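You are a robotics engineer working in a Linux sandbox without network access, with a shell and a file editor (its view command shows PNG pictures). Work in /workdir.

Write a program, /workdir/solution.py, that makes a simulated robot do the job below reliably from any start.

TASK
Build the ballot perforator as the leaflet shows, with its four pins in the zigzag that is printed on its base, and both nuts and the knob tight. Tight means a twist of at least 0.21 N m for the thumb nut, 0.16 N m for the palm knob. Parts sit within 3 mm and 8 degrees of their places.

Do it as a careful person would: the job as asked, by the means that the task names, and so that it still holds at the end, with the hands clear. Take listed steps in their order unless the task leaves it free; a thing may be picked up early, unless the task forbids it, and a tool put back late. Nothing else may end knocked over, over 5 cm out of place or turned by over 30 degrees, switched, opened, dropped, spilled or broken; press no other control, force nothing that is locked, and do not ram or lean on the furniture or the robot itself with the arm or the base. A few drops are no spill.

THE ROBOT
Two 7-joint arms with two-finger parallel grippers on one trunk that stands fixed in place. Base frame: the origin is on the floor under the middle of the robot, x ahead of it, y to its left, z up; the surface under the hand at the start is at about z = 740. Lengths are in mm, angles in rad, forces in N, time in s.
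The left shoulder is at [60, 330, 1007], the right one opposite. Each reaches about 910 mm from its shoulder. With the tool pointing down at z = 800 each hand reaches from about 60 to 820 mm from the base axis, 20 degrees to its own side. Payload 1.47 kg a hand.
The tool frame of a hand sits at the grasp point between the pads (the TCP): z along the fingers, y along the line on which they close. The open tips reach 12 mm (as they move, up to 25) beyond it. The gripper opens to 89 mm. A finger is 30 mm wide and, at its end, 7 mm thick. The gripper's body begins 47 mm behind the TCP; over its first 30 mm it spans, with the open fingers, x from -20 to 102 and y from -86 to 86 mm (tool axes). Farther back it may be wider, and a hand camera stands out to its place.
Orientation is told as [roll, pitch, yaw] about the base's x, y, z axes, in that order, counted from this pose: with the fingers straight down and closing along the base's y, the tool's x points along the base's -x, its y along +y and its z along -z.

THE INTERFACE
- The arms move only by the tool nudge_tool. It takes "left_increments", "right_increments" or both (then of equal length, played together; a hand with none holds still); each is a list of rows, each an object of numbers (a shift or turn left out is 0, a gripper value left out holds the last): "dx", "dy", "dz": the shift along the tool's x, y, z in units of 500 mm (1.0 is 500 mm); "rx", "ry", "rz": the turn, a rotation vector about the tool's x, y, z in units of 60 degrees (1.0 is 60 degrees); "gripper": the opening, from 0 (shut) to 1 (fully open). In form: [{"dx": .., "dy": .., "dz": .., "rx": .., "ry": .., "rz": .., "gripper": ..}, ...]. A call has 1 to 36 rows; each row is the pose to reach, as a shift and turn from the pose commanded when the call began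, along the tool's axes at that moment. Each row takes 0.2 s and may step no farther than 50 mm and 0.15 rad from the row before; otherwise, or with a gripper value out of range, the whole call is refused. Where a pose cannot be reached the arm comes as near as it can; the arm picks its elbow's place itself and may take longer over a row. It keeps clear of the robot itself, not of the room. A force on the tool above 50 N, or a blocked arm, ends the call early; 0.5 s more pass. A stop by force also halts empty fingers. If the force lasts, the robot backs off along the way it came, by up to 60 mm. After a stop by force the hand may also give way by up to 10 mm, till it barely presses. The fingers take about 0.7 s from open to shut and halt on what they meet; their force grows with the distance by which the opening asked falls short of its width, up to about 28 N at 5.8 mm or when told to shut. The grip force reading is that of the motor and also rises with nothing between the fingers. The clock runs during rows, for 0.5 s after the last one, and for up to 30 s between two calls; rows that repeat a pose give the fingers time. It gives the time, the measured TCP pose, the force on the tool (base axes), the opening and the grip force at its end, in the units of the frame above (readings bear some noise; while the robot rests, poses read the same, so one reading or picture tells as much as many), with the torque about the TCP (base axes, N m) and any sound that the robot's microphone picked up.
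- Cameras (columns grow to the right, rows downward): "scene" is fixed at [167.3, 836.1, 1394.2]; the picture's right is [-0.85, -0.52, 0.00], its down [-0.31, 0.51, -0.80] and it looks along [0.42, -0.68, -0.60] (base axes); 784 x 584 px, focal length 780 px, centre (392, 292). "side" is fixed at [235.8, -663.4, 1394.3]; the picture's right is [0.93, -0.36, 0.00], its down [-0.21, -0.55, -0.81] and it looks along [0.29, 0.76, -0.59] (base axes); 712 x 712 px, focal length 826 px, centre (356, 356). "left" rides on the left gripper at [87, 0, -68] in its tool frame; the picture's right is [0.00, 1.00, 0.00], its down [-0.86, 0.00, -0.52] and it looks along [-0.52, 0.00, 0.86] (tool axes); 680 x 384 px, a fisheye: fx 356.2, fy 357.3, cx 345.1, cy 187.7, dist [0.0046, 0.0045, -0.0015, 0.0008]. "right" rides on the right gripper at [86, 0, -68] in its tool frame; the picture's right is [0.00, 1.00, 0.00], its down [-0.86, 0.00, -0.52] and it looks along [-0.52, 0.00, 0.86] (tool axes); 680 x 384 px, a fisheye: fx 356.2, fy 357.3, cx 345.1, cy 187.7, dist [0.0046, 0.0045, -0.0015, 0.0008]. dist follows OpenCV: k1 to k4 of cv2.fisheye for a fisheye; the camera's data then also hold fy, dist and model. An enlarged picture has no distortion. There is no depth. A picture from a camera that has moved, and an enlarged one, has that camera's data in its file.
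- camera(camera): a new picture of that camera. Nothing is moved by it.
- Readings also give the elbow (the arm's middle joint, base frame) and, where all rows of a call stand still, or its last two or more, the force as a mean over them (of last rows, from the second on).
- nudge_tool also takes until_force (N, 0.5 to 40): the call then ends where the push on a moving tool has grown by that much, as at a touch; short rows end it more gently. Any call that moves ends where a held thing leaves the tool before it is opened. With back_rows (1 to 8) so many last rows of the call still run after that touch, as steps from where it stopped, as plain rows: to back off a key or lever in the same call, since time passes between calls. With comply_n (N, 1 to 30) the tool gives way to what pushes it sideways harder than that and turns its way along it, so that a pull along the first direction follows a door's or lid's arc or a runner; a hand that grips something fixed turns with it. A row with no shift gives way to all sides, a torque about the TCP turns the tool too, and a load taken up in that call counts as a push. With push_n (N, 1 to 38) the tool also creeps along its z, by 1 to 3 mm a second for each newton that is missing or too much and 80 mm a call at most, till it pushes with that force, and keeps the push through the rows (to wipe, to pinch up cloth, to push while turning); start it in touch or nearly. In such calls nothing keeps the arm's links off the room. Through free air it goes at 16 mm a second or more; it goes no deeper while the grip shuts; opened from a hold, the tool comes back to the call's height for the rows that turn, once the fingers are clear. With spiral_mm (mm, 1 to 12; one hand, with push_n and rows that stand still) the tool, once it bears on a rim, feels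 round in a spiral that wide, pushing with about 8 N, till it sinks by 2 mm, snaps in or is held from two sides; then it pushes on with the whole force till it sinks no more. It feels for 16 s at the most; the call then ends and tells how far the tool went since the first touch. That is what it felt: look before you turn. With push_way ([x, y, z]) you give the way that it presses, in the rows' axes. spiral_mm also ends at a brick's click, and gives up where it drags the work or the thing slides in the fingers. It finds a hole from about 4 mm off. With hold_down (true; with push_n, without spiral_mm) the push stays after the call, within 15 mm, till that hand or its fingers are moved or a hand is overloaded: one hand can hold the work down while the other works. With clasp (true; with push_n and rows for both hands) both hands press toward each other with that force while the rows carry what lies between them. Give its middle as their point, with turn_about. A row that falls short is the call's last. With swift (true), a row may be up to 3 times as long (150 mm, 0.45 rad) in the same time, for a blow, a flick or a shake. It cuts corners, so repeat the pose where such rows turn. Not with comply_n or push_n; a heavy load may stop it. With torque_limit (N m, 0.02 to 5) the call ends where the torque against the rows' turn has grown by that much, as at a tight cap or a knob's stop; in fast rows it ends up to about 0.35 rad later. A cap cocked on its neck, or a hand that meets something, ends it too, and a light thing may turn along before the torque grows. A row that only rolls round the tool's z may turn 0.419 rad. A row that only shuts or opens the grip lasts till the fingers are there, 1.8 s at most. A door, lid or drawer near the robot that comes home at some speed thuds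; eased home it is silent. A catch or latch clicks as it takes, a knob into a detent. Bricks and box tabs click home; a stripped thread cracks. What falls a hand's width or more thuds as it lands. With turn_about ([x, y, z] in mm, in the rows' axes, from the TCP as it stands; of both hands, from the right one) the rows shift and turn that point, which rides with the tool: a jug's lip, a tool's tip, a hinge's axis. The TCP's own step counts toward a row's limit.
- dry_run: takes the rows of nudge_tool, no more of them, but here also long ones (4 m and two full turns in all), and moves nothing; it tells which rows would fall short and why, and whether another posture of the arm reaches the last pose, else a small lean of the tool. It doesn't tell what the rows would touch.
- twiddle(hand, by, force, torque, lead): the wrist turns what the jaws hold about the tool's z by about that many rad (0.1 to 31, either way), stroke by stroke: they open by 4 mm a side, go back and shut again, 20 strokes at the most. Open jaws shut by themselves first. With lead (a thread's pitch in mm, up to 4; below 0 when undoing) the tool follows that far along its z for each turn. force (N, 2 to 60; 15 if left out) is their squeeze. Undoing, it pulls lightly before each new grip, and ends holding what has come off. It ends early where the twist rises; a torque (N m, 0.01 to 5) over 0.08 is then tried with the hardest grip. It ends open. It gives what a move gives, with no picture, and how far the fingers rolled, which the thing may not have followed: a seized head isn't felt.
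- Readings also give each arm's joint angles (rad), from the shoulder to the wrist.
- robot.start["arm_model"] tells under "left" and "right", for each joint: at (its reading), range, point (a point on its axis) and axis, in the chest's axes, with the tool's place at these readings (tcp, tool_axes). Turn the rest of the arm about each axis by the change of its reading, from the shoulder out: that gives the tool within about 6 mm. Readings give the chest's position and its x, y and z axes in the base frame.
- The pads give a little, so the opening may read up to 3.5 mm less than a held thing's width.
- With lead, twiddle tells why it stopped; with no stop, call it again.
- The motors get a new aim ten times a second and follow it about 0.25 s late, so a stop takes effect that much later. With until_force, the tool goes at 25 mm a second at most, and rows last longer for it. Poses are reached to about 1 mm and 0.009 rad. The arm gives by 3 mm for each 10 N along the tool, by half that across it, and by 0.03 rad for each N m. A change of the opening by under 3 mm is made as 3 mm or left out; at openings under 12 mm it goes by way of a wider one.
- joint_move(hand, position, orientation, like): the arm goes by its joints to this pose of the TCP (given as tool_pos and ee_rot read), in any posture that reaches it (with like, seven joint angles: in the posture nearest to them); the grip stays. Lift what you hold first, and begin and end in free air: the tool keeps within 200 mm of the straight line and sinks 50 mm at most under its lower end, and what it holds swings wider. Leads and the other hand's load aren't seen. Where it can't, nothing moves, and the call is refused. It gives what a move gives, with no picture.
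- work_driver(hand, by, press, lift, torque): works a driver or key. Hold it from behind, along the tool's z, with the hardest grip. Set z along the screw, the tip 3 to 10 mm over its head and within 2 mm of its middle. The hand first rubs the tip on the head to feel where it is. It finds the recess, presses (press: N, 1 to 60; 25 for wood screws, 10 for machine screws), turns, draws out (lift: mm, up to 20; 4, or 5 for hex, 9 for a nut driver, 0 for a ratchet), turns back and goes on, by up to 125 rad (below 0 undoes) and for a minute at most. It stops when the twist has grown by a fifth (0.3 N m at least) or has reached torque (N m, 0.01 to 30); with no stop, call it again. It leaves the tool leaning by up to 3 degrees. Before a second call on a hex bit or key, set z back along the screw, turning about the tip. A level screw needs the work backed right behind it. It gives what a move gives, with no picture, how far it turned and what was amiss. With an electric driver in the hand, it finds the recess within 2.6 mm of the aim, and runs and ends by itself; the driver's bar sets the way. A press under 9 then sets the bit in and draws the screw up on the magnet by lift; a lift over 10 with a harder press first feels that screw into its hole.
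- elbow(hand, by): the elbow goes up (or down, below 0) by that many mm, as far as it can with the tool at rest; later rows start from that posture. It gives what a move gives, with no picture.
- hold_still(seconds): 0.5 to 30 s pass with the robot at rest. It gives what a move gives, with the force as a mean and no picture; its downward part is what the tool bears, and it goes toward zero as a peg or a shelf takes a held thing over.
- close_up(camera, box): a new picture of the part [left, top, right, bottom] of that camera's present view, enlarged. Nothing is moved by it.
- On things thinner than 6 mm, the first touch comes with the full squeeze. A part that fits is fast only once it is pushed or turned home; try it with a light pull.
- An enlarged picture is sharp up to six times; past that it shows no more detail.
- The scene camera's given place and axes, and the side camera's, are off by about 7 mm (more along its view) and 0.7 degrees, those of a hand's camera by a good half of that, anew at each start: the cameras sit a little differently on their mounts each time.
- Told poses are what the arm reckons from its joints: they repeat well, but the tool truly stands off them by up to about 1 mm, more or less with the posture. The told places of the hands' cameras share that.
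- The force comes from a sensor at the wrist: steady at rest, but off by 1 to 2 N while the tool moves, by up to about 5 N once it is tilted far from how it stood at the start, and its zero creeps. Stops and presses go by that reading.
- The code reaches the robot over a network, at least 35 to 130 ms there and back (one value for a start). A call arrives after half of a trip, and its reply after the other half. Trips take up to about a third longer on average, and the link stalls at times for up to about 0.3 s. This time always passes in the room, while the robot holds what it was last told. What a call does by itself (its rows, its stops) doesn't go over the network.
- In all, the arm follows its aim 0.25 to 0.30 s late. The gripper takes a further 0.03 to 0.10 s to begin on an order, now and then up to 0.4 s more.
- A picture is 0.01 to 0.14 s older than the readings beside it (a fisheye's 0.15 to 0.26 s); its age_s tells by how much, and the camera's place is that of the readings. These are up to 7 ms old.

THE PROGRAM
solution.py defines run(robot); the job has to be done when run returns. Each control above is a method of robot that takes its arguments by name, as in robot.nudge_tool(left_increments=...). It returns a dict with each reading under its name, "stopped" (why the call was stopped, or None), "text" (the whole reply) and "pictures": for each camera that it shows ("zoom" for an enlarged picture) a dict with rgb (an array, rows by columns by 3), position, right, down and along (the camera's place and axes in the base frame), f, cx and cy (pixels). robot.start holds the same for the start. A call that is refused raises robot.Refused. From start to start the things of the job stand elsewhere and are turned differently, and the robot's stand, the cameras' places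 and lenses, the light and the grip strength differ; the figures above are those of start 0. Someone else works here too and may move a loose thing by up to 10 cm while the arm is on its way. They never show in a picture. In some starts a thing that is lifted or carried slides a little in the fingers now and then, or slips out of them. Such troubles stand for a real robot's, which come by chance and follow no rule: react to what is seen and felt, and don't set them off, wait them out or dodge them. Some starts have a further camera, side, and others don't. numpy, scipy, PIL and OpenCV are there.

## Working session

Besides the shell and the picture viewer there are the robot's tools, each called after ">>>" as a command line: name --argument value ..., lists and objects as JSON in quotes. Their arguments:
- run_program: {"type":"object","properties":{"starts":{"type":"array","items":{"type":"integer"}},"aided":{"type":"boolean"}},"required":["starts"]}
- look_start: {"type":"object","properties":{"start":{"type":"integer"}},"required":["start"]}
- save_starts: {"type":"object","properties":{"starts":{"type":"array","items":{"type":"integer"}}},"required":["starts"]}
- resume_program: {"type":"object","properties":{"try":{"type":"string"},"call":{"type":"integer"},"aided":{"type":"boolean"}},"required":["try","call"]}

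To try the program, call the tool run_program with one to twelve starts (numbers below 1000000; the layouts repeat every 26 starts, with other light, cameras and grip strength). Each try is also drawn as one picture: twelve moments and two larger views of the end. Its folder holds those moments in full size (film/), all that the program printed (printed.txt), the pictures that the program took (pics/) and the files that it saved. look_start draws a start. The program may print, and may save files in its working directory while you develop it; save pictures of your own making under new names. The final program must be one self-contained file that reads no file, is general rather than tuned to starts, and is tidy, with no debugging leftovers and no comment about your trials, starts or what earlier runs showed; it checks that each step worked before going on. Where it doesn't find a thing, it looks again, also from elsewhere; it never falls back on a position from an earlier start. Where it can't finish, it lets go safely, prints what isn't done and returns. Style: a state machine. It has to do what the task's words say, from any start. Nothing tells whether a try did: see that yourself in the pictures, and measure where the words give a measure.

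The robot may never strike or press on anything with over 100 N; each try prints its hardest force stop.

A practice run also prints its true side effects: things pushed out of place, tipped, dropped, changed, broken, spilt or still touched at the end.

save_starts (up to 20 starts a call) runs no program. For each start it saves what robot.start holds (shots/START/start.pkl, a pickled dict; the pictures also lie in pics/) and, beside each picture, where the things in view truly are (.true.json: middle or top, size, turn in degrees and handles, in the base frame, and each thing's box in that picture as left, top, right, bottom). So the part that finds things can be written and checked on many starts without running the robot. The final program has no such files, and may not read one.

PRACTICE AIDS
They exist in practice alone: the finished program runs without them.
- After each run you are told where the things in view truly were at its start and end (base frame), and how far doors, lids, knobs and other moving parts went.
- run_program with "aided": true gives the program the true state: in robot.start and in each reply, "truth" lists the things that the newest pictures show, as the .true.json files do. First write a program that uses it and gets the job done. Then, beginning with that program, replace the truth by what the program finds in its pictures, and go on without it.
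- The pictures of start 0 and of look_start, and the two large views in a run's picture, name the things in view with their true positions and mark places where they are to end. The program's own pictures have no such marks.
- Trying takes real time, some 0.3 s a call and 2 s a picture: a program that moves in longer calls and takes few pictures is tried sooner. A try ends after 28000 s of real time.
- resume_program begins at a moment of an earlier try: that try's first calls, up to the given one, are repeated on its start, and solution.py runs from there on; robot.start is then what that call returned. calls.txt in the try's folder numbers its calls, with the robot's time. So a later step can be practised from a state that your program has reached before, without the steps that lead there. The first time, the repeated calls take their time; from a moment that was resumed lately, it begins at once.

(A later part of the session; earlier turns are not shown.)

View /workdir/runs/027_start18/film.png

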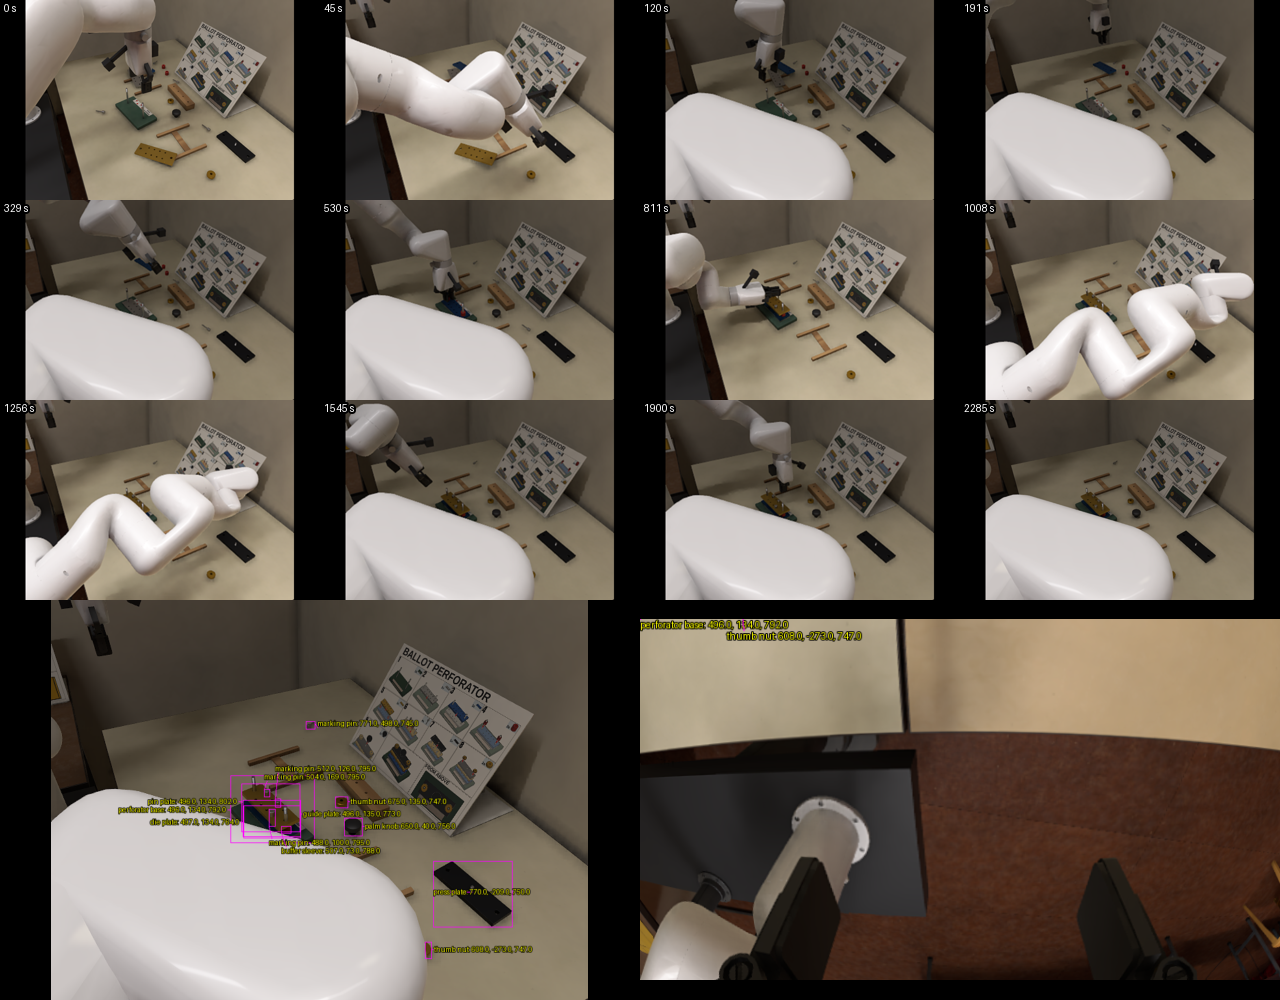

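```bash
cd /workdir && wc src/*; cat src/70_job.py
```

```text
    17    115    665 src/00_head.py
    85    293   2351 src/10_geometry.py
    84    636   5074 src/20_arm.py
   114    825   6020 src/30_shapes.py
   106    771   5510 src/35_parts.py
   214   1407  11094 src/40_vision.py
   216   1482  11207 src/45_finding.py
    80    547   4572 src/50_ground.py
   262   1384  12567 src/55_hand.py
   239   1873  13414 src/60_plan.py
   578   3138  28807 src/70_job.py
  1995  12471 101281 total
# ---------------------------------------------------------------------------------------------- the job

KIT = {LEAFLET: 1, BASE: 1, GUIDE: 1, CARRIER: 1, PRESS: 1, DIE: 1, BLOCK: 1, REST: 2, KNOB: 1, NUT: 2, SLEEVE: 2, PIN: 4}
SURVEY = {"left": ((430, 540), (600, 540), (770, 540), (760, 340), (600, 340), (430, 340), (430, 140), (600, 140), (750, 140)),
          "right": ((430, -270), (600, -270), (780, -270), (770, -60), (600, -60), (430, -60))}
PATIENCE = 12  # setbacks and detours that one part may take
THREAD_FOOT = 86.0  # where the posts widen below their thread
THREAD_PITCH = 1.25


@dataclass(eq=False)
class Seat:
    """Where a part belongs, in the base's frame, and how far above that it meets its post or hole."""
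    kind: Kind
    at: tuple
    lead_in: float


def leaflet_order(zigzag):
    def on_posts(kind, height, places=(0,)):
        return [Seat(kind, (x, 0, height), POST_TOP - height) for x in places]

    both = (-POST_X, POST_X)
    return (on_posts(DIE, 20) + on_posts(GUIDE, 28) + on_posts(SLEEVE, 38, both) + on_posts(CARRIER, 58)
            + [Seat(PIN, (x, y, 72), 34) for x, y in zigzag]
            + on_posts(PRESS, 78) + on_posts(NUT, 88, both) + [Seat(KNOB, (0, 0, 88), 11)])


def assembly(filled):
    """The base with the plates that are on it, as one kind of thing."""
    plates = [Box(*(seat.at + np.array([seat.kind.solids[0].hull.min(0), seat.kind.solids[0].hull.max(0)])))
              for seat in filled if seat.kind in PLATES]
    return Kind(BASE.name, BASE.colour, BASE.solids + plates, BASE.marks)


class Job:
    """The state machine: each state is a method that does one step, checks it and returns the next state."""

    def __init__(self, robot):
        self.link = Link(robot)
        self.hands = [Hand(self.link, side) for side in HANDS]
        self.hand = self.hands[0]
        self.things, self.base = [], None  # what stands on the table, apart from the parts that are fitted
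        self.views = []  # the newest pictures of the whole table
        self.open_seats, self.filled = [], []
        self.slack = []  # the filled seats whose nuts have yet to be tightened
        self.part = self.seat = None  # the part in hand, and its seat from when it is over that
        self.take = self.leave = None  # the ways to take it and to leave it
        self.target, self.drop = None, 0.0  # its pose at its goal, and from how far above that it is let go
        self.idle = 0.0  # the torque reading with no twist
        self.attempts = self.detours = self.gripped_at = 0

    def run(self):
        state = self.survey
        while state and self.attempts <= PATIENCE:
            try:
                state = state()
            except Setback as setback:
                print(f"Setback: {setback}.")
                self.attempts += 1
                state = self.recover
        self.finish()

    # ------------------------------------------------------------------ helpers

    def seated(self, seat):
        return Thing(seat.kind, self.base.pose @ pose(seat.at))

    def around(self, *left_out):
        return [thing for thing in self.things if thing not in left_out] + [
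            self.seated(seat) for seat in self.filled if seat not in left_out]

    def ground(self, *left_out):
        return Ground(self.around(*left_out))

    def missing(self, kind):
        return KIT[kind] - sum(thing.kind is kind for thing in self.around())

    def use(self, hand):
        """Makes a hand the working one, with the other out of its way."""
        for other in self.hands:
            if other is not hand:
                other.park(self.ground())
        self.hand = hand

    def go(self, reach, tool=None, opening=None):
        self.use(reach.hand)
        if opening is not None:
            self.hand.grip(opening)
        self.hand.travel(self.ground(), reach.tool if tool is None else tool, reach.joints)

    def sweep(self):
        """Takes pictures of the whole table, from a little elsewhere at each attempt."""
        shift = 35 * min(self.attempts, 1) * turn(Z, 2.4 * self.attempts) @ X
        self.views = []
        for hand in self.hands:
            self.use(hand)
            for x, y in SURVEY[hand.side]:
                hand.travel(self.ground(), hand.facing(np.array([x, y, TABLE]) + shift, np.pi, rad(31), 350))
                hand.grip(hand.OPEN)
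                self.views.append(hand.look())

    def walk_round(self, hands, thing, sides, border):
        """Pictures of a thing, all with one camera, from several sides: bearing, lean and distance."""
        views = []
        for bearing, lean, distance in sides:
            self.go(viewpoint([self.hand] if views else hands, self.ground(), thing, distance, bearing, lean), opening=Hand.OPEN)
            views.append(self.hand.look(thing, border))
        return views

    def examine(self, part):
        """Looks closely at where a part may lie in any attitude, and takes note of it if it does."""
        sides = [(bearing, 0.0, 160 + 0.6 * part.kind.size) for bearing in (3.1, 1.6, 4.7)]
        part.pose, quality = orient(part, self.walk_round(self.hands, part, sides, 30), self.around())
        print('HUNT', part.kind.name, '%.2f' % quality, part.middle, 'tilt %.0f' % np.degrees(angle_between(part.pose[:3, 2], Z)))  # DBG
        if quality > max(SURE + 0.05 - 0.03 * max(self.attempts - 3, 0), FAINT):
            self.things.append(part)

    def goals(self, part):
        """Where a part may go: to its seat, or to the table for a better grip; one that is upside down, first on its side."""
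        kind, ground, detour = part.kind, self.ground(part), 4.0 + 6 * self.detours
        seats = [seat for seat in self.open_seats if seat.kind is kind]
        poses = np.concatenate([raised(self.seated(seat).pose, drop) @ spins(kind) for drop in kind.drops for seat in seats])
        goals = [Goal(poses, 0.08 * np.repeat(kind.drops, len(poses) // len(kind.drops)), seats[0].lead_in + 30, True),
                 table_goal(ground, kind, spin(Y, kind.tilt), detour)]
        if kind.round and part.pose[2, 2] < -0.5:
            goals += [table_goal(ground, kind, spin(Y, rad(tilt)), detour + cost) for tilt, cost in ((72, 12), (84, 17))]
        return goals + [table_goal(ground, kind, part.pose, detour + 35)]

    def let_go(self, rise):
        hand = self.hand
        self.part = hand.held
        hand.grip(hand.load.kind.width + RELEASE)
        hand.load = None
        self.things.append(self.part)
        hand.go_on(raised(hand.aim, rise))

    def release_thread(self, rise):
        hand = self.hand
        self.part = hand.held
        hand.grip(self.part.kind.width + RELEASE)
        hand.load = None
        hand.aim = raised(hand.aim, hand.pose[2, 3] - hand.aim[2, 3])
        hand.go_on(raised(hand.aim, rise))

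    def withdraw(self):
        """Takes the hand out from among things. A part that is already on its post or in its hole is left there."""
        hand = self.hand
        if hand.load and not hand.holding:  # it is gone, or has shifted so far that it has to be laid down
            hand.span, self.gripped_at = hand.opening, -np.inf
            if not hand.holding:
                hand.load = None
                hand.grip(PIN.width)
        if hand.load and self.seat and self.height(hand.held) < self.seat.lead_in - 3:
            self.let_go(0)
        if not hand.clear(self.ground(), hand.aim, 9):
            hand.slide(raised(hand.aim, 40), 5, until_force=15)

    def lay_down(self):
        hand, tool = self.hand, self.leave.tool
        self.go(self.leave, raised(tool, STANDOFF))
        if not hand.slide(raised(tool, 4), 5, until_force=6):
            hand.slide(raised(tool, -3), 1, until_force=3)
        self.let_go(STANDOFF)

    def feel_load(self):
        """Measures how the part lies in the fingers, in which it may have slid."""
        hand, kind = self.hand, self.hand.load.kind
        view = hand.look(hand.held, 10)
        held, axes = view.tool @ squared(hand.load), view.tool[:3, :3]
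        where, quality = fit(Thing(kind, held), [view], [], 5, (1.5, 1, 1.5, 0.5, 3, 0.5), axes)
        slid, better = best_fit(fit(Thing(kind, spin(axes[:, 1], rad(angle), carry(held, kind.waist * Z)) @ held),
                                    [view], [], 14, (5, 1, 5, 0.5, 7, 0.5), axes) for angle in (0, -12, 12, -26, 26))
        if better > quality + 0.07:
            where, quality = slid, better
        hand.load.pose = inv(view.tool) @ where
        return quality

    def sight_base(self, kind):
        """Measures where the assembly stands, by the plate that a kind of part goes into or else by the base."""
        seat = next((seat for seat in self.filled if seat.kind is {PIN: CARRIER, KNOB: PRESS}.get(kind)), None)
        anchor = self.seated(seat) if seat else self.base
        others = [*self.around(seat, anchor), self.hand.held]
        where, quality = fit(anchor, [self.hand.look(anchor, 10)], others, 6, (2, 2, 1, 0.15, 0.15, 1))
        if quality < SURE:
            raise Setback("the base is not where it was")
        self.base.pose = where @ inv(anchor.pose) @ self.base.pose

    def sight_part(self, views):
        """The part that pictures show in or above the seat in hand, and its support."""
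        kind, home = self.seat.kind, self.seated(self.seat).pose
        spread = (0.7, 0.7, 4, 1, 2, 0.5)
        where, quality = best_fit(fit(Thing(kind, raised(home, height)), views, self.around(self.seat), 8, spread, home[:3, :3])
                                  for height in np.arange(0, self.seat.lead_in, 8))
        print('VERIFY', kind.name, '%.2f' % quality, place(inv(home) @ where))  # DBG
        return Thing(kind, where), quality

    def tool_at(self, height):
        """The tool's pose that has the held part so high over its seat."""
        return self.base.pose @ raised(self.target, height) @ inv(self.hand.load.pose)

    def height(self, part):
        """How high a part is over the seat in hand."""
        return carry(inv(self.seated(self.seat).pose), part.middle)[2] - part.kind.middle[2]

    def feel_through(self, level):
        """Lowers the held part a little below a level; where it bears on a rim, shifts it about till it sinks."""
        hand, target = self.hand, self.target
        if hand.slide(self.tool_at(level + 2), 3, rest=3, until_force=6):
            return False
        free = hand.force[2]
        for shift in np.vstack([np.zeros(3), *(circle(0, radius, 0.9)[:, :3] for radius in (0.8, 1.5, 2.2))]):
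            self.target = pose(shift) @ target
            hand.slide(self.tool_at(level - 3), 1.5, rest=3)
            if hand.force[2] - free < 1.2 and self.height(hand.held) < level - 1.8:
                print('probed', self.seat.kind.name, level, shift[:2], inv(hand.aim)[:3, :3] @ self.base.pose[:3, :3] @ shift)  # DBG
                return True
        return False

    # ------------------------------------------------------------------ states: knowing the table

    def survey(self):
        self.sweep()
        for hand in self.hands:
            hand.camera.table_hue = table_hue([view for view in self.views if view.camera is hand.camera])
        self.things = find(LEAFLET, self.views, [], 1)
        self.things += find(BASE, self.views, self.things, 1)
        if self.missing(BASE):
            raise Setback("the base is not to be seen")
        self.base = self.things[-1]
        return self.study_base

    def study_base(self):
        close = []
        for hand in self.hands[::-1]:
            sides = np.array([(1.2, 0.3, 270), (2.6, -0.1, 250), (3.7, 0.55, 290), (5.1, 0.1, 260)]) + (0.5 * self.attempts, 0, 0)
            close += self.walk_round([hand], self.base, sides, 15)
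            misses = calibrate(hand.camera, self.base, close[-4:], [])
            print(misses)  # DBG
            if np.sum(misses < 1) < 3:
                raise Setback("the pictures of the base do not agree")
        zigzag = read_zigzag(self.base, close)
        if zigzag is None:
            raise Setback("the zigzag cannot be read")
        self.open_seats = leaflet_order(zigzag)
        for kind in KIT:
            self.things += find(kind, self.views, self.things, self.missing(kind))
        return self.hunt

    def search(self):
        """Looks over the whole table again, and forgets what is no longer in its place."""
        self.sweep()
        if presence(self.base, self.views, self.around()) < SURE:
            for base in find(assembly(self.filled), self.views, self.around(self.base, *self.filled), 1):
                self.base.pose = base.pose
        self.things = [thing for thing in self.things
                       if thing.kind in (LEAFLET, BASE) or presence(thing, self.views, self.around()) > SURE]
        for kind in (LEAFLET, BLOCK, REST):
            self.things += find(kind, self.views, self.around(), self.missing(kind))
        return self.hunt

    def hunt(self):
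        """Takes a close look at each spot that has the colour of a missing part; in the end also on top of other things."""
        for kind in (kind for kind in KIT if kind.width and self.missing(kind)):
            places = list(likely_places(kind, self.views, self.around(), self.missing(kind) + 3))
            if self.attempts >= 3 and kind is self.open_seats[0].kind:
                places += likely_places(kind, self.views, lookalikes(kind, self.around()), 4, TABLE + BASE_TOP)
            for where, _ in places:
                if self.missing(kind):
                    self.examine(Thing(kind, where))
        return self.choose

    def recover(self):
        """After a setback: finds out how things stand."""
        self.withdraw()
        if not self.open_seats:
            return self.survey
        if self.hand.load:
            return self.inspect
        return self.check_seat if self.seat else self.search

    # ------------------------------------------------------------------ states: taking a part

    def plan(self, part, hands):
        """The best way to take a part, and its cost with what has to follow."""
        ground = self.ground(part)
        return best_take(ways_to_take(hands, ground, part), ground, part, self.goals(part))

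    def choose(self):
        if not self.open_seats:
            return None
        kind, self.seat = self.open_seats[0].kind, None
        if self.slack and kind is not NUT:
            self.seat, self.part = self.slack[0], self.seated(self.slack[0])
            return self.reach_thread
        plans = [(part, *self.plan(part, self.hands)) for part in self.things if part.kind is kind]
        if not plans:
            raise Setback(f"no {kind.name} is to be seen")
        self.part, self.take, _ = min(plans, key=lambda plan: plan[2])
        return self.approach if self.take else self.shove

    def shove(self):
        """Pushes a part that no grip reaches to a better place."""
        self.attempts += 1
        self.things.remove(self.part)
        self.examine(self.part)
        if self.part not in self.things or self.plan(self.part, self.hands)[0]:
            return self.choose
        plan = way_to_shove(self.hands, self.ground(self.part), self.part)
        if not plan:
            raise Setback(f"the {self.part.kind.name} is out of reach")
        way, stroke = plan
        print('SHOVE', self.part.kind.name, self.part.middle, way.cost, stroke)  # DBG
        self.go(way, backed(way.tool, STANDOFF), 0)
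        if not self.hand.slide(way.tool, 3, until_force=4):
            self.hand.slide(pose(stroke) @ way.tool, 4, until_force=15)
        self.hand.move(backed(self.hand.aim, STANDOFF))
        self.things.remove(self.part)
        return self.search

    def approach(self):
        part, expected = self.part, self.part.pose
        self.go(self.take, backed(self.take.tool, STANDOFF), part.kind.width + 12)
        view, others = self.hand.look(part, 15), self.around(part)
        rolls = spin(X, rad([0, -7, 7] if part.kind in PLATES else [0]))
        part.pose, quality = best_fit(measure(Thing(part.kind, where), [view], others, 3) for where in part.pose @ rolls)
        if quality < (FAINT if part.kind is PIN else SURE):  # steel mirrors the table
            self.things.remove(part)
            raise Setback(f"the {part.kind.name} is not where it was")
        take, _ = self.plan(part, [self.hand])
        if take and near(self.take.tool, take.tool, 25, 0.3):
            self.take = take
        elif near(expected, part.pose, 2, 0.06):
            self.take.tool = part.pose @ inv(expected) @ self.take.tool
        else:
            self.take = take
            self.attempts += 0.25
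            return self.approach if take else self.choose
        return self.pick

    def pick(self):
        hand, part, tool = self.hand, self.part, self.take.tool
        hand.grip(self.take.opening)
        hand.move(backed(tool, 40))
        if hand.slide(backed(tool, 4), 5, until_force=6):
            hand.move(backed(tool, STANDOFF))
            self.things.remove(part)
            raise Setback(f"something is in the way to the {part.kind.name}")
        hand.slide(tool, 1, until_force=4)
        self.things.remove(part)
        if not hand.seize(part):
            hand.move(backed(tool, STANDOFF))
            raise Setback(f"the grip has missed the {part.kind.name}")
        self.gripped_at = self.attempts
        hand.move(raised(hand.aim, 35), 12)
        return self.inspect

    def inspect(self):
        """Sees how the part is held, and decides where it goes; after two setbacks with one grip, to the table."""
        quality, self.seat = self.feel_load(), None
        hand, goals = self.hand, self.goals(self.hand.held)
        if quality < FAINT or self.attempts >= self.gripped_at + 2:
            goals = goals[1:]
        ways = [(way, goal) for goal in goals if (way := way_to_leave(hand, self.ground(), hand.load, goal))]
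        if not ways:
            raise Setback(f"there is no place for the {hand.load.kind.name}")
        self.leave, goal = min(ways, key=lambda pair: pair[0].cost - 2.5 * pair[1].fitting)
        self.target = goal.poses[self.leave.index]
        return self.align if goal.fitting else self.set_down

    def set_down(self):
        """Lays the part on the table. One that may topple is looked at again, and after trouble the whole table is."""
        troubled = self.attempts >= self.gripped_at + 2
        self.lay_down()
        self.detours += 1
        self.attempts += 1
        kind = self.part.kind
        self.part.pose = pose((*carry(self.target, kind.middle)[:2], TABLE)) @ kind.lying(self.target)
        if self.target[2, 3] > self.part.pose[2, 3] + 1 or abs(self.target[2, 2] - np.cos(kind.tilt)) > 0.02:
            self.things.remove(self.part)
            self.examine(self.part)
        return self.search if troubled else self.choose

    # ------------------------------------------------------------------ states: fitting a part

    def align(self):
        hand, kind = self.hand, self.hand.load.kind
        target = inv(self.base.pose) @ self.target
        seat = min((seat for seat in self.open_seats if seat.kind is kind), key=lambda seat: norm(place(target) - seat.at))
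        self.drop = target[2, 3] - seat.at[2]
        self.target = raised(target, -self.drop)
        hover, sides = self.tool_at(seat.lead_in + 30), []
        if kind in PLATES:  # a plate hides the base, so that is looked at from one side
            tools = pose(np.array([[-100.0], [100], [-75], [75]]) * self.base.pose[:3, 1]) @ hover
            sides = reaches(hand, self.ground(), tools, np.where(hand.clear(self.ground(), tools, 11), (0, 1, 1, 2), np.inf))
        self.go(*sides[:1] or (self.leave, hover))
        self.sight_base(kind)
        self.go(self.leave, self.tool_at(seat.lead_in + 15))
        self.seat = seat
        if self.feel_load() < FAINT:
            raise Setback(f"the {kind.name} has shifted in the fingers")
        self.idle = hand.torque(hand.held.middle)
        return self.insert

    def insert(self):
        hand, seat = self.hand, self.seat
        levels = {PIN: [seat.lead_in - 1.5], NUT: [seat.lead_in - 1], KNOB: [seat.lead_in]}
        if not all(map(self.feel_through, levels.get(seat.kind, [seat.lead_in - 1, THREAD_FOOT - seat.at[2]]))):
            hand.slide(self.tool_at(seat.lead_in + 15), 5)
            raise Setback(f"the {seat.kind.name} does not go in")
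        if seat.kind in TIGHT:
            hand.slide(self.tool_at(4), 1.0, until_force=3)
            print('entered', self.height(hand.held))  # DBG
            return self.screw
        if not hand.slide(self.tool_at(self.drop + 2), 4.0, until_force=5):
            hand.slide(self.tool_at(self.drop), 1.0, until_force=4)
        self.let_go(seat.lead_in + 30)
        return self.verify

    def verify(self):
        """Looks from where the hand is whether the part has reached its seat."""
        self.things.remove(self.part)
        part, quality = self.sight_part([self.hand.look(self.seated(self.seat), 30)])
        if quality > SURE + 0.1 and self.height(part) < 2.5:
            return self.done
        self.things.append(self.part)
        return self.check_seat

    def check_seat(self):
        """Looks from several sides whether the part is in its seat, has stuck above it or is gone."""
        seat = self.seat
        views = self.walk_round(self.hands, self.seated(seat), [(bearing, 0.2, 210) for bearing in (3.1, 1.6, 4.7)], 50)
        self.things = [thing for thing in self.things if thing is not self.part]
        self.part, quality = self.sight_part(views)
        if quality < SURE:
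            self.seat = None
            self.attempts += 1
            return self.search
        if seat.kind in TIGHT:
            return self.reach_thread
        if self.height(self.part) < 2.5:
            return self.done
        self.things.append(self.part)
        return self.press_home

    def press_home(self):
        """Presses lightly on a part that has stuck above its seat, and wiggles it; a plate at its higher end."""
        part = self.part
        along = np.sign(part.pose[2, 0]) * np.array([38, 30, 22]) if part.kind in PLATES else [0]
        way = way_to_press(self.hands, self.ground(), carry(part.pose, grid(along, [0], [part.kind.solids[0].hull[:, 2].max()])))
        if not way:
            raise Setback(f"the {part.kind.name} has stuck out of reach")
        above = raised(way.tool, 60)
        self.go(way, above, 0)
        if self.hand.slide(raised(way.tool, -4 - self.height(part)), 2, until_force=4):
            self.hand.rub(3.0, 3.0)
        self.hand.move(above)
        self.hand.grip(60)
        self.attempts += 1
        return self.check_seat

    # ------------------------------------------------------------------ states: screwing

    def reach_thread(self):
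        """Brings the open hand over a nut or the knob that is on its thread."""
        way = way_to_turn(self.hands, self.ground(self.seat), self.part)
        if not way:
            raise Setback(f"the {self.part.kind.name} is out of reach")
        self.go(way, raised(way.tool, 35), self.part.kind.width + RELEASE)
        return self.regrip

    def regrip(self):
        """Winds the open hand back, and takes the nut or knob again, square and centred."""
        hand, part, kind = self.hand, self.part, self.part.kind
        views = [hand.look(part, 12)]
        tool = upright_grip(part, heading(-hand.aim[:3, 0]))
        hand.wind(part.middle, -free_turn(hand, self.ground(self.seat), tool, part.middle, -1))
        views.append(hand.look(part, 12))
        part.pose, quality = fit(Thing(kind, pose(place(part.pose))), views, self.around(self.seat), 6, (1.5, 1.5, 3, 1, 1, 0))
        print('seen %.2f' % quality, place(inv(self.seated(self.seat).pose) @ part.pose))  # DBG
        if quality < SURE or hand.slide(upright_grip(part, heading(-hand.aim[:3, 0])), 3, until_force=6):
            hand.move(raised(hand.aim, 40))
            raise Setback(f"the {kind.name} is not where it was")
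        self.idle = hand.torque(part.middle)
        if not hand.seize(part):
            hand.move(raised(hand.aim, 40))
            raise Setback(f"the grip has missed the {kind.name}")
        hand.load.pose = inv(hand.aim) @ part.pose
        return self.screw

    def screw(self):
        """One stroke. One nut alone would tip the press plate, so the first is only run down till it touches."""
        hand, seat, kind = self.hand, self.seat, self.seat.kind
        part = Thing(kind, hand.aim @ hand.load.pose)
        angle = free_turn(hand, self.ground(seat), hand.aim, part.middle, 1)
        to_seat = max(self.height(part), 0.02) * 2 * np.pi / THREAD_PITCH
        snug = to_seat < angle and any(other.kind is kind and other is not seat for other in self.open_seats)
        stopped = hand.wind(part.middle, to_seat if snug else angle, push_n=3, torque_limit=0.8 * TIGHT[kind])
        print('twist %.2f' % (hand.torque(part.middle) - self.idle), 'angle %.1f' % angle, 'height %.1f' % self.height(hand.held))  # DBG
        hand.check_load()
        self.attempts += 0.1 + angle / 40
        if stopped and not snug:
            return self.tighten
        self.release_thread(40 * snug)
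        return self.done if snug else self.regrip

    def tighten(self):
        """Turns on in small steps till the twist has been over the mark several times, or a few times and the fingers slip."""
        hand, centre, ground = self.hand, self.hand.held.middle, self.ground(self.seat)
        mark, twists = TIGHT[self.seat.kind], [0.0]
        if self.seat.kind is NUT:  # its twist grows over a long way
            hand.wind(centre, min(free_turn(hand, ground, hand.aim, centre, 1) / 2 + 0.1, 1.6), torque_limit=2.4 * mark)
        for _ in np.arange(0, min(free_turn(hand, ground, hand.aim, centre, 1) + 0.2, 2.2), 0.06):
            hand.wind(centre, 0.06, 0.021)
            twists.append(hand.torque(centre) - self.idle)
            slipping = twists[-1] < max(twists) - 0.15
            if sum(twist > 1.12 * mark for twist in twists) >= (3 if slipping else 6) or twists[-1] > 2.5 * mark:
                print('TIGHT', *['%.2f' % twist for twist in twists[1:]], 'height %.1f' % self.height(hand.held))  # DBG
                return self.check_thread
            if len(twists) > 9 and max(twists) < 0.5 * mark:
                break
        print('twists', *['%.2f' % twist for twist in twists[1:]])  # DBG
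        self.release_thread(0)
        return self.regrip

    def check_thread(self):
        """A part that is tight above its seat has bound, and is wound back."""
        hand, seat, centre = self.hand, self.seat, self.hand.held.middle
        bound = self.height(hand.held) > 2.5
        if bound:
            hand.wind(centre, -free_turn(hand, self.ground(seat), hand.aim, centre, -1))
        self.release_thread(40)
        if bound:
            raise Setback(f"the {seat.kind.name} binds above its seat")
        return self.done

    # ------------------------------------------------------------------ states: ending

    def done(self):
        """Ticks off a seat. Once both nuts are on, each of them is tightened once more."""
        seat, self.seat, self.attempts, self.detours = self.seat, None, 0, 0
        if seat in self.slack:
            self.slack.remove(seat)
        else:
            print(f"Fitted: {seat.kind.name}.")
            self.open_seats.remove(seat)
            self.filled.append(seat)
            self.slack += [seat] if seat.kind is NUT else []
        return self.choose

    def empty_hand(self):
        hand = self.hand
        self.withdraw()
        if hand.load:
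            goal = table_goal(self.ground(), hand.load.kind, hand.held.pose, 0)
            self.leave = way_to_leave(hand, self.ground(), hand.load, goal)
            if self.leave:
                self.lay_down()
            else:
                hand.slide(raised(hand.aim, TABLE - hand.held.middle[2]), 5, until_force=4)
                self.let_go(STANDOFF)

    def finish(self):
        """Lets go safely, takes the hands clear and tells what is not done."""
        for step in [self.empty_hand] + [functools.partial(hand.park, self.ground()) for hand in self.hands]:
            try:
                step()
            except Setback as setback:
                print(f"Setback: {setback}.")
        undone = [f"{seat.kind.name} not tightened" for seat in self.slack] + [f"{seat.kind.name} not fitted" for seat in self.open_seats]
        if undone or not self.filled:
            print(f"Not done: {', '.join(undone) or 'nothing is fitted'}.")
        else:
            print("The perforator is built, with both nuts and the knob tight.")


def run(robot):
    Job(robot).run()
```

```bash
cd /workdir && cat src/45_finding.py; cat dev/snap.py; cat dev/dbg.py
```

```text
# ---------------------------------------------------------------------------------------------- finding things

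# Redness and blueness against the table's, and how much they scatter.
HUES = {"table": (0, -0.01, 0.05), "grey": (-0.04, 0.15, 0.065), "green": (-0.26, 0, 0.065), "wood": (0.19, -0.15, 0.05),
        "yellow": (0.17, -0.8, 0.12), "blue": (-0.68, 0.66, 0.12), "red": (0.95, 0.05, 0.12)}


def smooth_colours(view):
    return log_colours(cv2.resize(cv2.GaussianBlur(view.rgb.astype(np.float32), (0, 0), 1.0), None, fx=0.5, fy=0.5), 4.0)


def table_hue(views):
    """The commonest colour of pictures that show mostly the table."""
    hues = np.concatenate([smooth_colours(view)[::3, ::3, 1:].reshape(-1, 2) for view in views])
    hue = np.median(hues, 0)
    for radius in (0.1, 0.06, 0.04, 0.04):
        hue = np.median(hues[norm(hues - hue) < radius], 0)
    return hue


@functools.lru_cache(maxsize=18)
def colour_masks(view):
    """For each colour of the kit the pixels that show it, at half the picture's size."""
    colours = smooth_colours(view)
    light, hue = colours[..., 0], colours[..., 1:] - view.camera.table_hue
    nearest = np.argmin([norm(hue - (a, b)) / scatter for a, b, scatter in HUES.values()], 0)
    masks = {name: (nearest == k).astype(np.float32) for k, name in enumerate(HUES)}
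    table = masks["table"] * (light > np.median(light) - 1.0)
    ambient = (sum(share * cv2.blur(light * table, (n, n)) for n, share in ((61, 1), (201, 0.05)))
               / sum(share * cv2.blur(table, (n, n)) + 1e-6 for n, share in ((61, 1), (201, 0.05))))
    dark = np.clip((ambient - light - 0.45) / 0.4, 0, 1)
    plain = masks["table"] + masks["grey"]
    masks.update(paper=1 - masks["table"] - masks["wood"], steel=plain * np.clip((hue[..., 1] - 0.03) / 0.05, 0, 1),
                 black=np.maximum(masks["grey"] * dark, plain * (light < ambient - 1.3)), grey=masks["grey"] * (1 - dark),
                 lit=np.clip(np.exp(2 * (ambient - np.median(ambient))), 0.15, 1))
    return {name: mask.astype(np.float16) for name, mask in masks.items()}


def unhidden(view, things):
    """The pixels, at half size, that show neither the fingers nor any of these things."""
    mask = np.ones(colour_masks(view)["lit"].shape, np.float32)
    for thing in [view.fingers, *things]:
        for solid in thing.kind.solids:
            points = carry(thing.pose, solid.skin(25.0))
            points = points[carry(inv(view.pose), points)[:, 2] > 15]
            if len(points) > 2:
                outline = cv2.convexHull(np.rint(view.project(points) / 2).astype(np.int32))
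                cv2.fillConvexPoly(mask, outline, 0)
                cv2.polylines(mask, [outline], True, 0, 8 if thing.kind.size > 100 else 5)
    return mask


CELL = 2.0
AREA = np.array([[236.0, -420.0], [1020.0, 710.0]])  # the table's top


def evidence(views, colour, height, known):
    """A map of the table at a height: 1 where the pictures show a colour, -1 where they do not, 0 where unseen."""
    shape = tuple(int(n) for n in np.ptp(AREA, axis=0)[::-1] / CELL)
    plane = np.array([[0, CELL, AREA[0, 0]], [CELL, 0, AREA[0, 1]], [0, 0, height], [0, 0, 1]])
    total = np.zeros((*shape[::-1], 2), np.float32)
    for view in views:
        masks = colour_masks(view)
        weight = unhidden(view, known) * masks["lit"]
        lens = np.array([[view.f / 2, 0, view.centre[0] / 2], [0, view.f / 2, view.centre[1] / 2], [0, 0, 1]])
        warp = lens @ inv(view.pose)[:3] @ plane
        ahead = warp[2, 0] * np.arange(shape[0]) + warp[2, 1] * np.arange(shape[1])[:, None] + warp[2, 2]
        seen = cv2.warpPerspective(np.dstack([(2 * masks[colour] - 1) * weight, weight]), warp, shape,
                                   flags=cv2.INTER_LINEAR | cv2.WARP_INVERSE_MAP)
        total += seen * ((ahead > 20) & (ahead < 600))[..., None]
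    return total[..., 0] / (total[..., 1] + 0.05)


def top_heights(thing, places, grow=0.0):
    """How high a thing reaches over places (x, y); minus infinity beside it."""
    above = np.concatenate([places, np.full_like(places[..., :1], 2000.0)], -1)
    return 2000.0 - thing.kind.entry(thing.pose, above, np.broadcast_to(-Z, above.shape), grow)


@functools.cache
def stencils(kind):
    """For each heading of a thing that lies as usual: its pose over the origin, its height and its footprint."""
    steps = np.arange(-int(kind.size / 2 / CELL) - 5, int(kind.size / 2 / CELL) + 6) * CELL
    places = grid(steps, steps).reshape(len(steps), -1, 2)
    out = []
    for angle in [0] if kind.round and not kind.tilt else np.arange(0, 360, 5 if kind.size > 100 else 10):
        where = kind.lying(spin(Z, rad(angle)) @ spin(Y, kind.tilt))
        heights = top_heights(Thing(kind, where), places)
        inside = (heights > 0) & (heights < (BASE_TOP + 4 if kind.name == BASE.name else 45))
        ring = ndimage.binary_dilation(inside, iterations=4) & ~ndimage.binary_dilation(heights > 0)
        out.append((where, 4 * round(np.median(heights[inside]) / 4),
                    (inside / inside.sum() - ring / ring.sum()).astype(np.float32) / 2))
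    return out


def likely_places(kind, views, known, count, level=TABLE):
    """The poses on a level at which a kind's footprint best covers its colour, with a score up to 1."""
    maps = {height: evidence(views, kind.colour, level + height, known) for height in {s[1] for s in stencils(kind)}}
    best, which, apart = -1, 0, int(0.3 * kind.size / CELL)
    for k, (_, height, stencil) in enumerate(stencils(kind)):
        scores = cv2.filter2D(maps[height], -1, stencil, borderType=cv2.BORDER_CONSTANT)
        best, which = np.maximum(best, scores), np.where(scores > best, k, which)
    for _ in range(count):
        i, j = np.unravel_index(best.argmax(), best.shape)
        if best[i, j] < 0.25:
            return
        yield pose([*(AREA[0] + CELL * np.array([i, j])), level]) @ stencils(kind)[which[i, j]][0], best[i, j]
        best[max(i - apart, 0):i + apart + 1, max(j - apart, 0):j + apart + 1] = 0


def best_views(thing, views, others, count):
    """The pictures that show most of a thing's edges."""
    shown = [view.holds(view.project(visible_edges(thing, place(view.pose), [*others, view.fingers], thing.kind.size / 20)[0]))
             .sum() for view in views]
    return [views[k] for k in np.argsort(shown)[::-1][:count] if shown[k] > 0.4 * max(shown)]


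def measure(thing, views, others, slack):
    """Fits a thing that lies somewhere, given how many mm it may be off."""
    kind, yaw = thing.kind, 100 * slack / thing.kind.size
    if kind in PLATES:
        where, quality = fit(thing, views, others, 3 * slack, slack * np.array([1, 1, 1.2, 2.2, 1, 0.8]), thing.pose[:3, :3])
        sunk = TABLE - carry(where, kind.hull)[:, 2].min()
        return raised(where, max(sunk - 1, 0)), quality
    if kind.round and abs(thing.pose[2, 2]) > 0.99:
        yaw = 0
    return fit(thing, views, others, 3 * slack, (slack, slack, 0.3, 0, 0, yaw))


def best_fit(results):
    return max(results, key=lambda result: result[1])


def presence(thing, views, others):
    """How well the best of some pictures shows a thing where it is thought to be."""
    return max((measure(thing, [view], others, 1.5)[1] for view in best_views(thing, views, others, 3)), default=0)


def guesses(kind, where):
    """The poses that look alike from above."""
    if kind.name == BASE.name:
        return [where, where @ spin(Z, np.pi)]
    if kind in PLATES:
        return [where] + [raised(where, 11) @ spin(X, rad(roll)) for roll in (-16, 0, 16)]
    return [where]


SURE = 0.45  # the support that shows a thing to be there
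FAINT = 0.3  # the support that will do where it is expected


def find(kind, views, known, count):
    """Up to so many things of a kind that the pictures show, besides the things known."""
    found = []
    for where, score in likely_places(kind, views, known, 2 * count + 2) if count else ():
        if sum(merit > 0.7 * score for merit, _ in found) >= count:
            break
        chosen = best_views(Thing(kind, where), views, known, 3)
        if chosen:
            slack = 2.5 if kind.round else 5
            where, _ = best_fit(measure(Thing(kind, guess), chosen, known, slack) for guess in guesses(kind, where))
            quality = presence(Thing(kind, where), chosen, known)
            if quality > SURE:
                found.append((score * quality, Thing(kind, where)))
    return [thing for _, thing in sorted(found, key=lambda pair: -pair[0])[:count]]


def attitudes(kind, where):
    """The ways in which a part may have come to lie, given a pose that matches its footprint."""
    if kind in PLATES:
        angles = grid([0], (0, -10, 10, -22, 22, -38, 38), (0, -15, 15, -32, 32, -55, 55, 90))
    elif kind is PIN:
        angles = grid((0, -12, 12, 180, 168, 192), (55, 70, 84, 100, 120), [0])
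    else:
        angles = np.vstack([grid(np.arange(0, 360, 30 / max(np.sin(rad(tilt)), 0.01)), [tilt], [0]) for tilt in range(0, 181, 30)])
    turns = spin(Z, heading(where[:3, 1]) - np.pi / 2) @ pose(rotation=Rotation.from_euler("ZYX", rad(angles)).as_matrix())
    return [pose(place(where) - place(kind.lying(where))) @ kind.lying(each) for each in turns]


def lookalikes(kind, things):
    return [thing for thing in things if thing.kind.colour in (kind.colour, LEAFLET.colour)]


def orient(thing, views, others):
    """The pose of a part that may lie in any way, from close pictures of several sides, and its support."""
    kind = thing.kind
    spread = np.array([1, 1, 1.2, 2.2, 1.2, 1] if kind in PLATES else [1, 1, 1, 2.5, 2.5, 0])

    def refit(where, slack):
        return fit(Thing(kind, where), views, others, 2.5 * slack, slack * spread, where[:3, :3])

    def judged(where):
        return where, np.mean([fit(Thing(kind, where), [view], others, 3, (1, 1, 1, 0.3, 0.3, 0.3))[1] for view in views])

    spots = [(where, score - 0.004 * lift) for lift in (0, 6, 12, 20, 30)
             for where, score in likely_places(kind, views, lookalikes(kind, others) if lift > 15 else others, 2, TABLE + lift)
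             if norm(Thing(kind, where).middle - thing.middle) < 45]
    start, _ = best_fit([(thing.pose, 0), *spots])
    results = sorted((refit(where, 4 + kind.size / 80) for where in attitudes(kind, start)), key=lambda result: -result[1])
    where, quality = best_fit(judged(refit(where, 2)[0]) for where, _ in results[:6])
    if kind is SLEEVE and where[:3, 2] @ (Z - X / 2) < 0:  # its ends are alike, so the nearer one counts as its top
        where = where @ spin(X, np.pi, kind.middle)
    return where, quality


def read_zigzag(base, views):
    """The holes whose dots are red on the base's label, or None if that is not clear in each column."""
    dots, redness = carry(base.pose, np.c_[LABEL_DOTS, np.full(8, BASE_TOP)]), []
    for view in views:
        pixels = view.project(dots)
        if view.holds(pixels).all():
            redness.append(sample(view.colours, pixels[None])[0, :, 1])
    lead = np.diff(np.median(redness, 0).reshape(4, 2))[:, 0] if redness else np.zeros(4)
    return PIN_HOLES[2 * np.arange(4) + (lead > 0)] if np.all(np.abs(lead) > 0.25) else None


"""job(run, call): a Job restored offline from a snapshot (readings faked from the aims)"""
from dv import *; import io,zlib,types
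np.set_printoptions(precision=2,suppress=True)
class U(pickle.Unpickler):
    def persistent_load(s,p): return s.link if p=='link' else None if p=='none' else getattr(lib,p[3:]) if p.startswith('cls') else ALL[p]
def job(run,call):
    r=Run(run); S=r.d['snaps']; n=max(k for k in S if k<=call); u=U(io.BytesIO(zlib.decompress(S[n][2]))); u.link=types.SimpleNamespace(readings={})
    j=Job.__new__(Job); j.__dict__.update(u.load())
    for h in j.hands:
        R=u.link.readings; R[h.side+'_tool_pos']=place(h.aim); R[h.side+'_ee_rot']=Rotation.from_matrix(h.aim[:3,:3]@DOWN).as_euler('xyz'); R[h.side+'_joint angles']=h.arm.postures(h.aim[None])[0][0]; R[h.side+'_grip_width']=h.load.kind.width if h.load else 30
    return j,r
def explain(j,part,hands):
    take,cost=j.plan(part,hands)
    if not take: return print("none")
    load=Thing(part.kind,inv(take.tool)@part.pose); G=j.goals(part); W=[way_to_leave(take.hand,j.ground(part),load,g) for g in G]
    print(take.hand.side,'take %.1f total %.1f'%(take.cost,cost),'axis',load.pose[:3,2],place(load.pose),[w and round(float(w.cost),1) for w in W])


# ======================= development wrapper (not part of the final program)
import builtins, pickle, traceback, sys, io, base64, zlib
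np.set_printoptions(precision=2, suppress=True, linewidth=200)
_out = open('log.txt', 'w'); _n = [0]; _fits = []; _views = {}; _first = []; _snaps = {}; _truth = []; _ev = []; _SNAP = []; _now = []
def print(*a):
    builtins.print('#%d' % _n[0], *a, *(_now if str(a[0]).startswith('seen') else []), file=_out, flush=True)
    if str(a[0]).startswith(('Setback', 'Not done')): _ev.append('%d %s' % (_n[0], a[0].replace('Setback: ', '').replace('the ', '')[:34]))
_call = Link.call
def _logged(self, name, **k):
    h = k.get('hand') or k.get('camera') or ('left' if 'left_increments' in k else 'right')
    rows = k.get(h + '_increments'); o = {a: b for a, b in k.items() if a not in ('hand', 'camera', 'position', 'orientation', 'like', 'box', 'turn_about') and 'incr' not in a}
    assert _n[0] < 2600, 'too many calls'
    try: r = _call(self, name, **k)
    except Setback as e: print('   REFUSED', name, e, np.array(k.get('like', [])), 'from', self.readings.get(h + '_joint angles')); raise
    _n[0] += 1
    if name != 'close_up':
        extra = [l for l in r['text'].split('\n') if l and not l.startswith(('left', 'right', 'chest', 'time', 'hardest', 'stops so', 'truth'))]
        print('   ', h[0], name[:5], len(rows) if rows else '', o or '', 'p', *r[h + '_tool_pos'], 'F', *r[h + '_wrist_force'], *(['T', *r[h + '_torque'], 'j7', r[h + '_joint angles'][6]] if 'turn_about' in k else []), 'w', r[h + '_grip_width'], r[h + '_grasp_force'], *[l.replace('the force on the tool changed by as much as was asked; the commanded pose now lies on the row\'s line, as far along as the tool got', 'FORCE')[:250] for l in extra])
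        if any('leant' in l or 'blocked' in l for l in extra): print('TOUCH joints', r[h + '_joint angles']); _ev.append('%d TOUCH' % _n[0])
    else:
        T = r.get('truth') or []; _now.clear()
        for t in (T.get('things', []) if isinstance(T, dict) else T):
            if isinstance(t, dict) and 'centre' in t:
                if t['centre'][2] < 762 + 40 * ('base' in t['name']) and not any(u['name'] == t['name'] and norm(np.subtract(u['centre'], t['centre'])) < 4 for _, u in _truth) and _first: print('MOVED', t['name'], t['centre'], t.get('yaw'))
                if t['centre'][2] > 820 and t['name'] in ('thumb nut', 'palm knob', 'press plate') and sys._getframe(3).f_code.co_name == 'regrip': _now.append('%s %d/%d' % (t['name'][-4:], t['centre'][2], t.get('tilt', 0)))
                _truth.append((_n[0], {a: t.get(a) for a in ('name', 'centre', 'yaw')}))
    return r
Link.call = _logged
_look = Hand.look
def _look2(self, *a, **k):
    v = _look(self, *a, **k); v.n = _n[0]; v.close = bool(a)
    cv2.imwrite('my%04d.jpg' % v.n, v.rgb[:, :, ::-1], [cv2.IMWRITE_JPEG_QUALITY, 97, cv2.IMWRITE_JPEG_SAMPLING_FACTOR, cv2.IMWRITE_JPEG_SAMPLING_FACTOR_444])
    _views[v.n] = dict(f=v.f, cx=v.centre[0] + .5, cy=v.centre[1] + .5, tool=v.tool, hand=self.side, w=self.load.kind.width if self.load else self.opening, close=v.close, by=sys._getframe(1).f_code.co_name)
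    return v
Hand.look = _look2
_fit = fit; _best = {}
def fit(thing, views, others, reach, spread, axes=np.eye(3)):
    where, q = _fit(thing, views, others, reach, spread, axes); n = views[-1].n
    if views[0].close and sys._getframe(1).f_code.co_name not in ('calibrate', 'refit'):
        F = pose(thing.middle, axes); D = inv(F) @ where @ inv(thing.pose) @ F
        if q > _best.get(n, -1) + 0.03 and _views[n]['by'] != 'walk_round': print('  fit', thing.kind.name, 'q %.2f' % q, place(D), np.degrees(rotvec(D))); _best[n] = q
        _fits.append(dict(n=n, kind=thing.kind.name, start=thing.pose, pose=where, q=q, others=[(o.kind.name, o.pose) for o in others if o is not thing], args=(reach, spread, axes)))
    return where, q
class _P(pickle.Pickler):
    def persistent_id(self, o): return o.name if isinstance(o, Kind) else 'link' if isinstance(o, Link) else 'none' if isinstance(o, View) or (isinstance(o, np.ndarray) and o.size > 50000) else 'cls' + o.__name__ if isinstance(o, type) and o in (Hand, Kinematics, Camera, Thing, Seat, Reach) else None
class _U(pickle.Unpickler):
    def persistent_load(self, p): return self.link if p == 'link' else None if p == 'none' else globals()[p[3:]] if p.startswith('cls') else next(k for k in KIT if k.name == p)
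def _wrap(name):
    f = getattr(Job, name)
    def g(self):
        print(name)
        try: b = io.BytesIO(); _P(b).dump({k: v for k, v in self.__dict__.items() if k != 'survey'}); _snaps.setdefault(_n[0], (name, self.link.readings['time'], zlib.compress(b.getvalue())))
        except Exception as e: print('SNAP', e)
        if name == 'choose':
            if not _first: _first.extend((t.kind.name, t.pose) for t in self.things)
            if len(self.around()) != 18: print('MISSING', [k.name for k in KIT if self.missing(k)])
        r = f(self)
        if name == 'choose' and self.take and self.open_seats: print('PART', self.part.kind.name, self.part.middle.round(), self.take.hand.side, 'cost %.1f' % self.take.cost, 'pitch/roll', np.degrees(np.arcsin(self.take.tool[2, :2])).round())
        return r
    setattr(Job, name, g)
_names = [n for n in Job.__dict__ if callable(getattr(Job, n))]
for _name in _names[_names.index('survey'):]:
    if getattr(Job, _name).__code__.co_argcount == 1: _wrap(_name)
def run(robot):
    t0 = time.time(); state = None
    if _SNAP:
        r = robot.start if 'left_tool_pos' in robot.start else robot.hold_still(seconds=0.5)
        _n[0], (name, _, blob) = min((pickle.loads(base64.b64decode(s)) for s in _SNAP), key=lambda s: abs(s[1][1] - r['time'])); _n[0] += r is not robot.start
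        u = _U(io.BytesIO(zlib.decompress(blob))); u.link = Link(robot); u.link.readings = r
        job = Job.__new__(Job); job.__dict__.update(slack=[], idle=0.0, turned=0.0); job.__dict__.update(u.load())
        for h in job.hands: h.arm.clockwise = np.sign(h.arm.axes[6] @ h.arm.tool[:3, 2])
        pass; state = getattr(job, name)
    else: job = Job(robot)
    try:
        if state: job.survey = state
        job.run()
    except Exception: print(traceback.format_exc()); builtins.print(traceback.format_exc()[-200:])
    pickle.dump(dict(views=_views, fits=_fits, cams={h.side: (h.camera.told, h.camera.mount, h.camera.table_hue) for h in job.hands}, first=_first, snaps=_snaps, truth=_truth,
                     things=[(t.kind.name, t.pose) for t in job.around()]), open('dbg.pkl', 'wb'))
    builtins.print('filled', len(job.filled), 'real %.0f cpu %.0f' % (time.time() - t0, time.process_time()), 'events', len(_ev))
```

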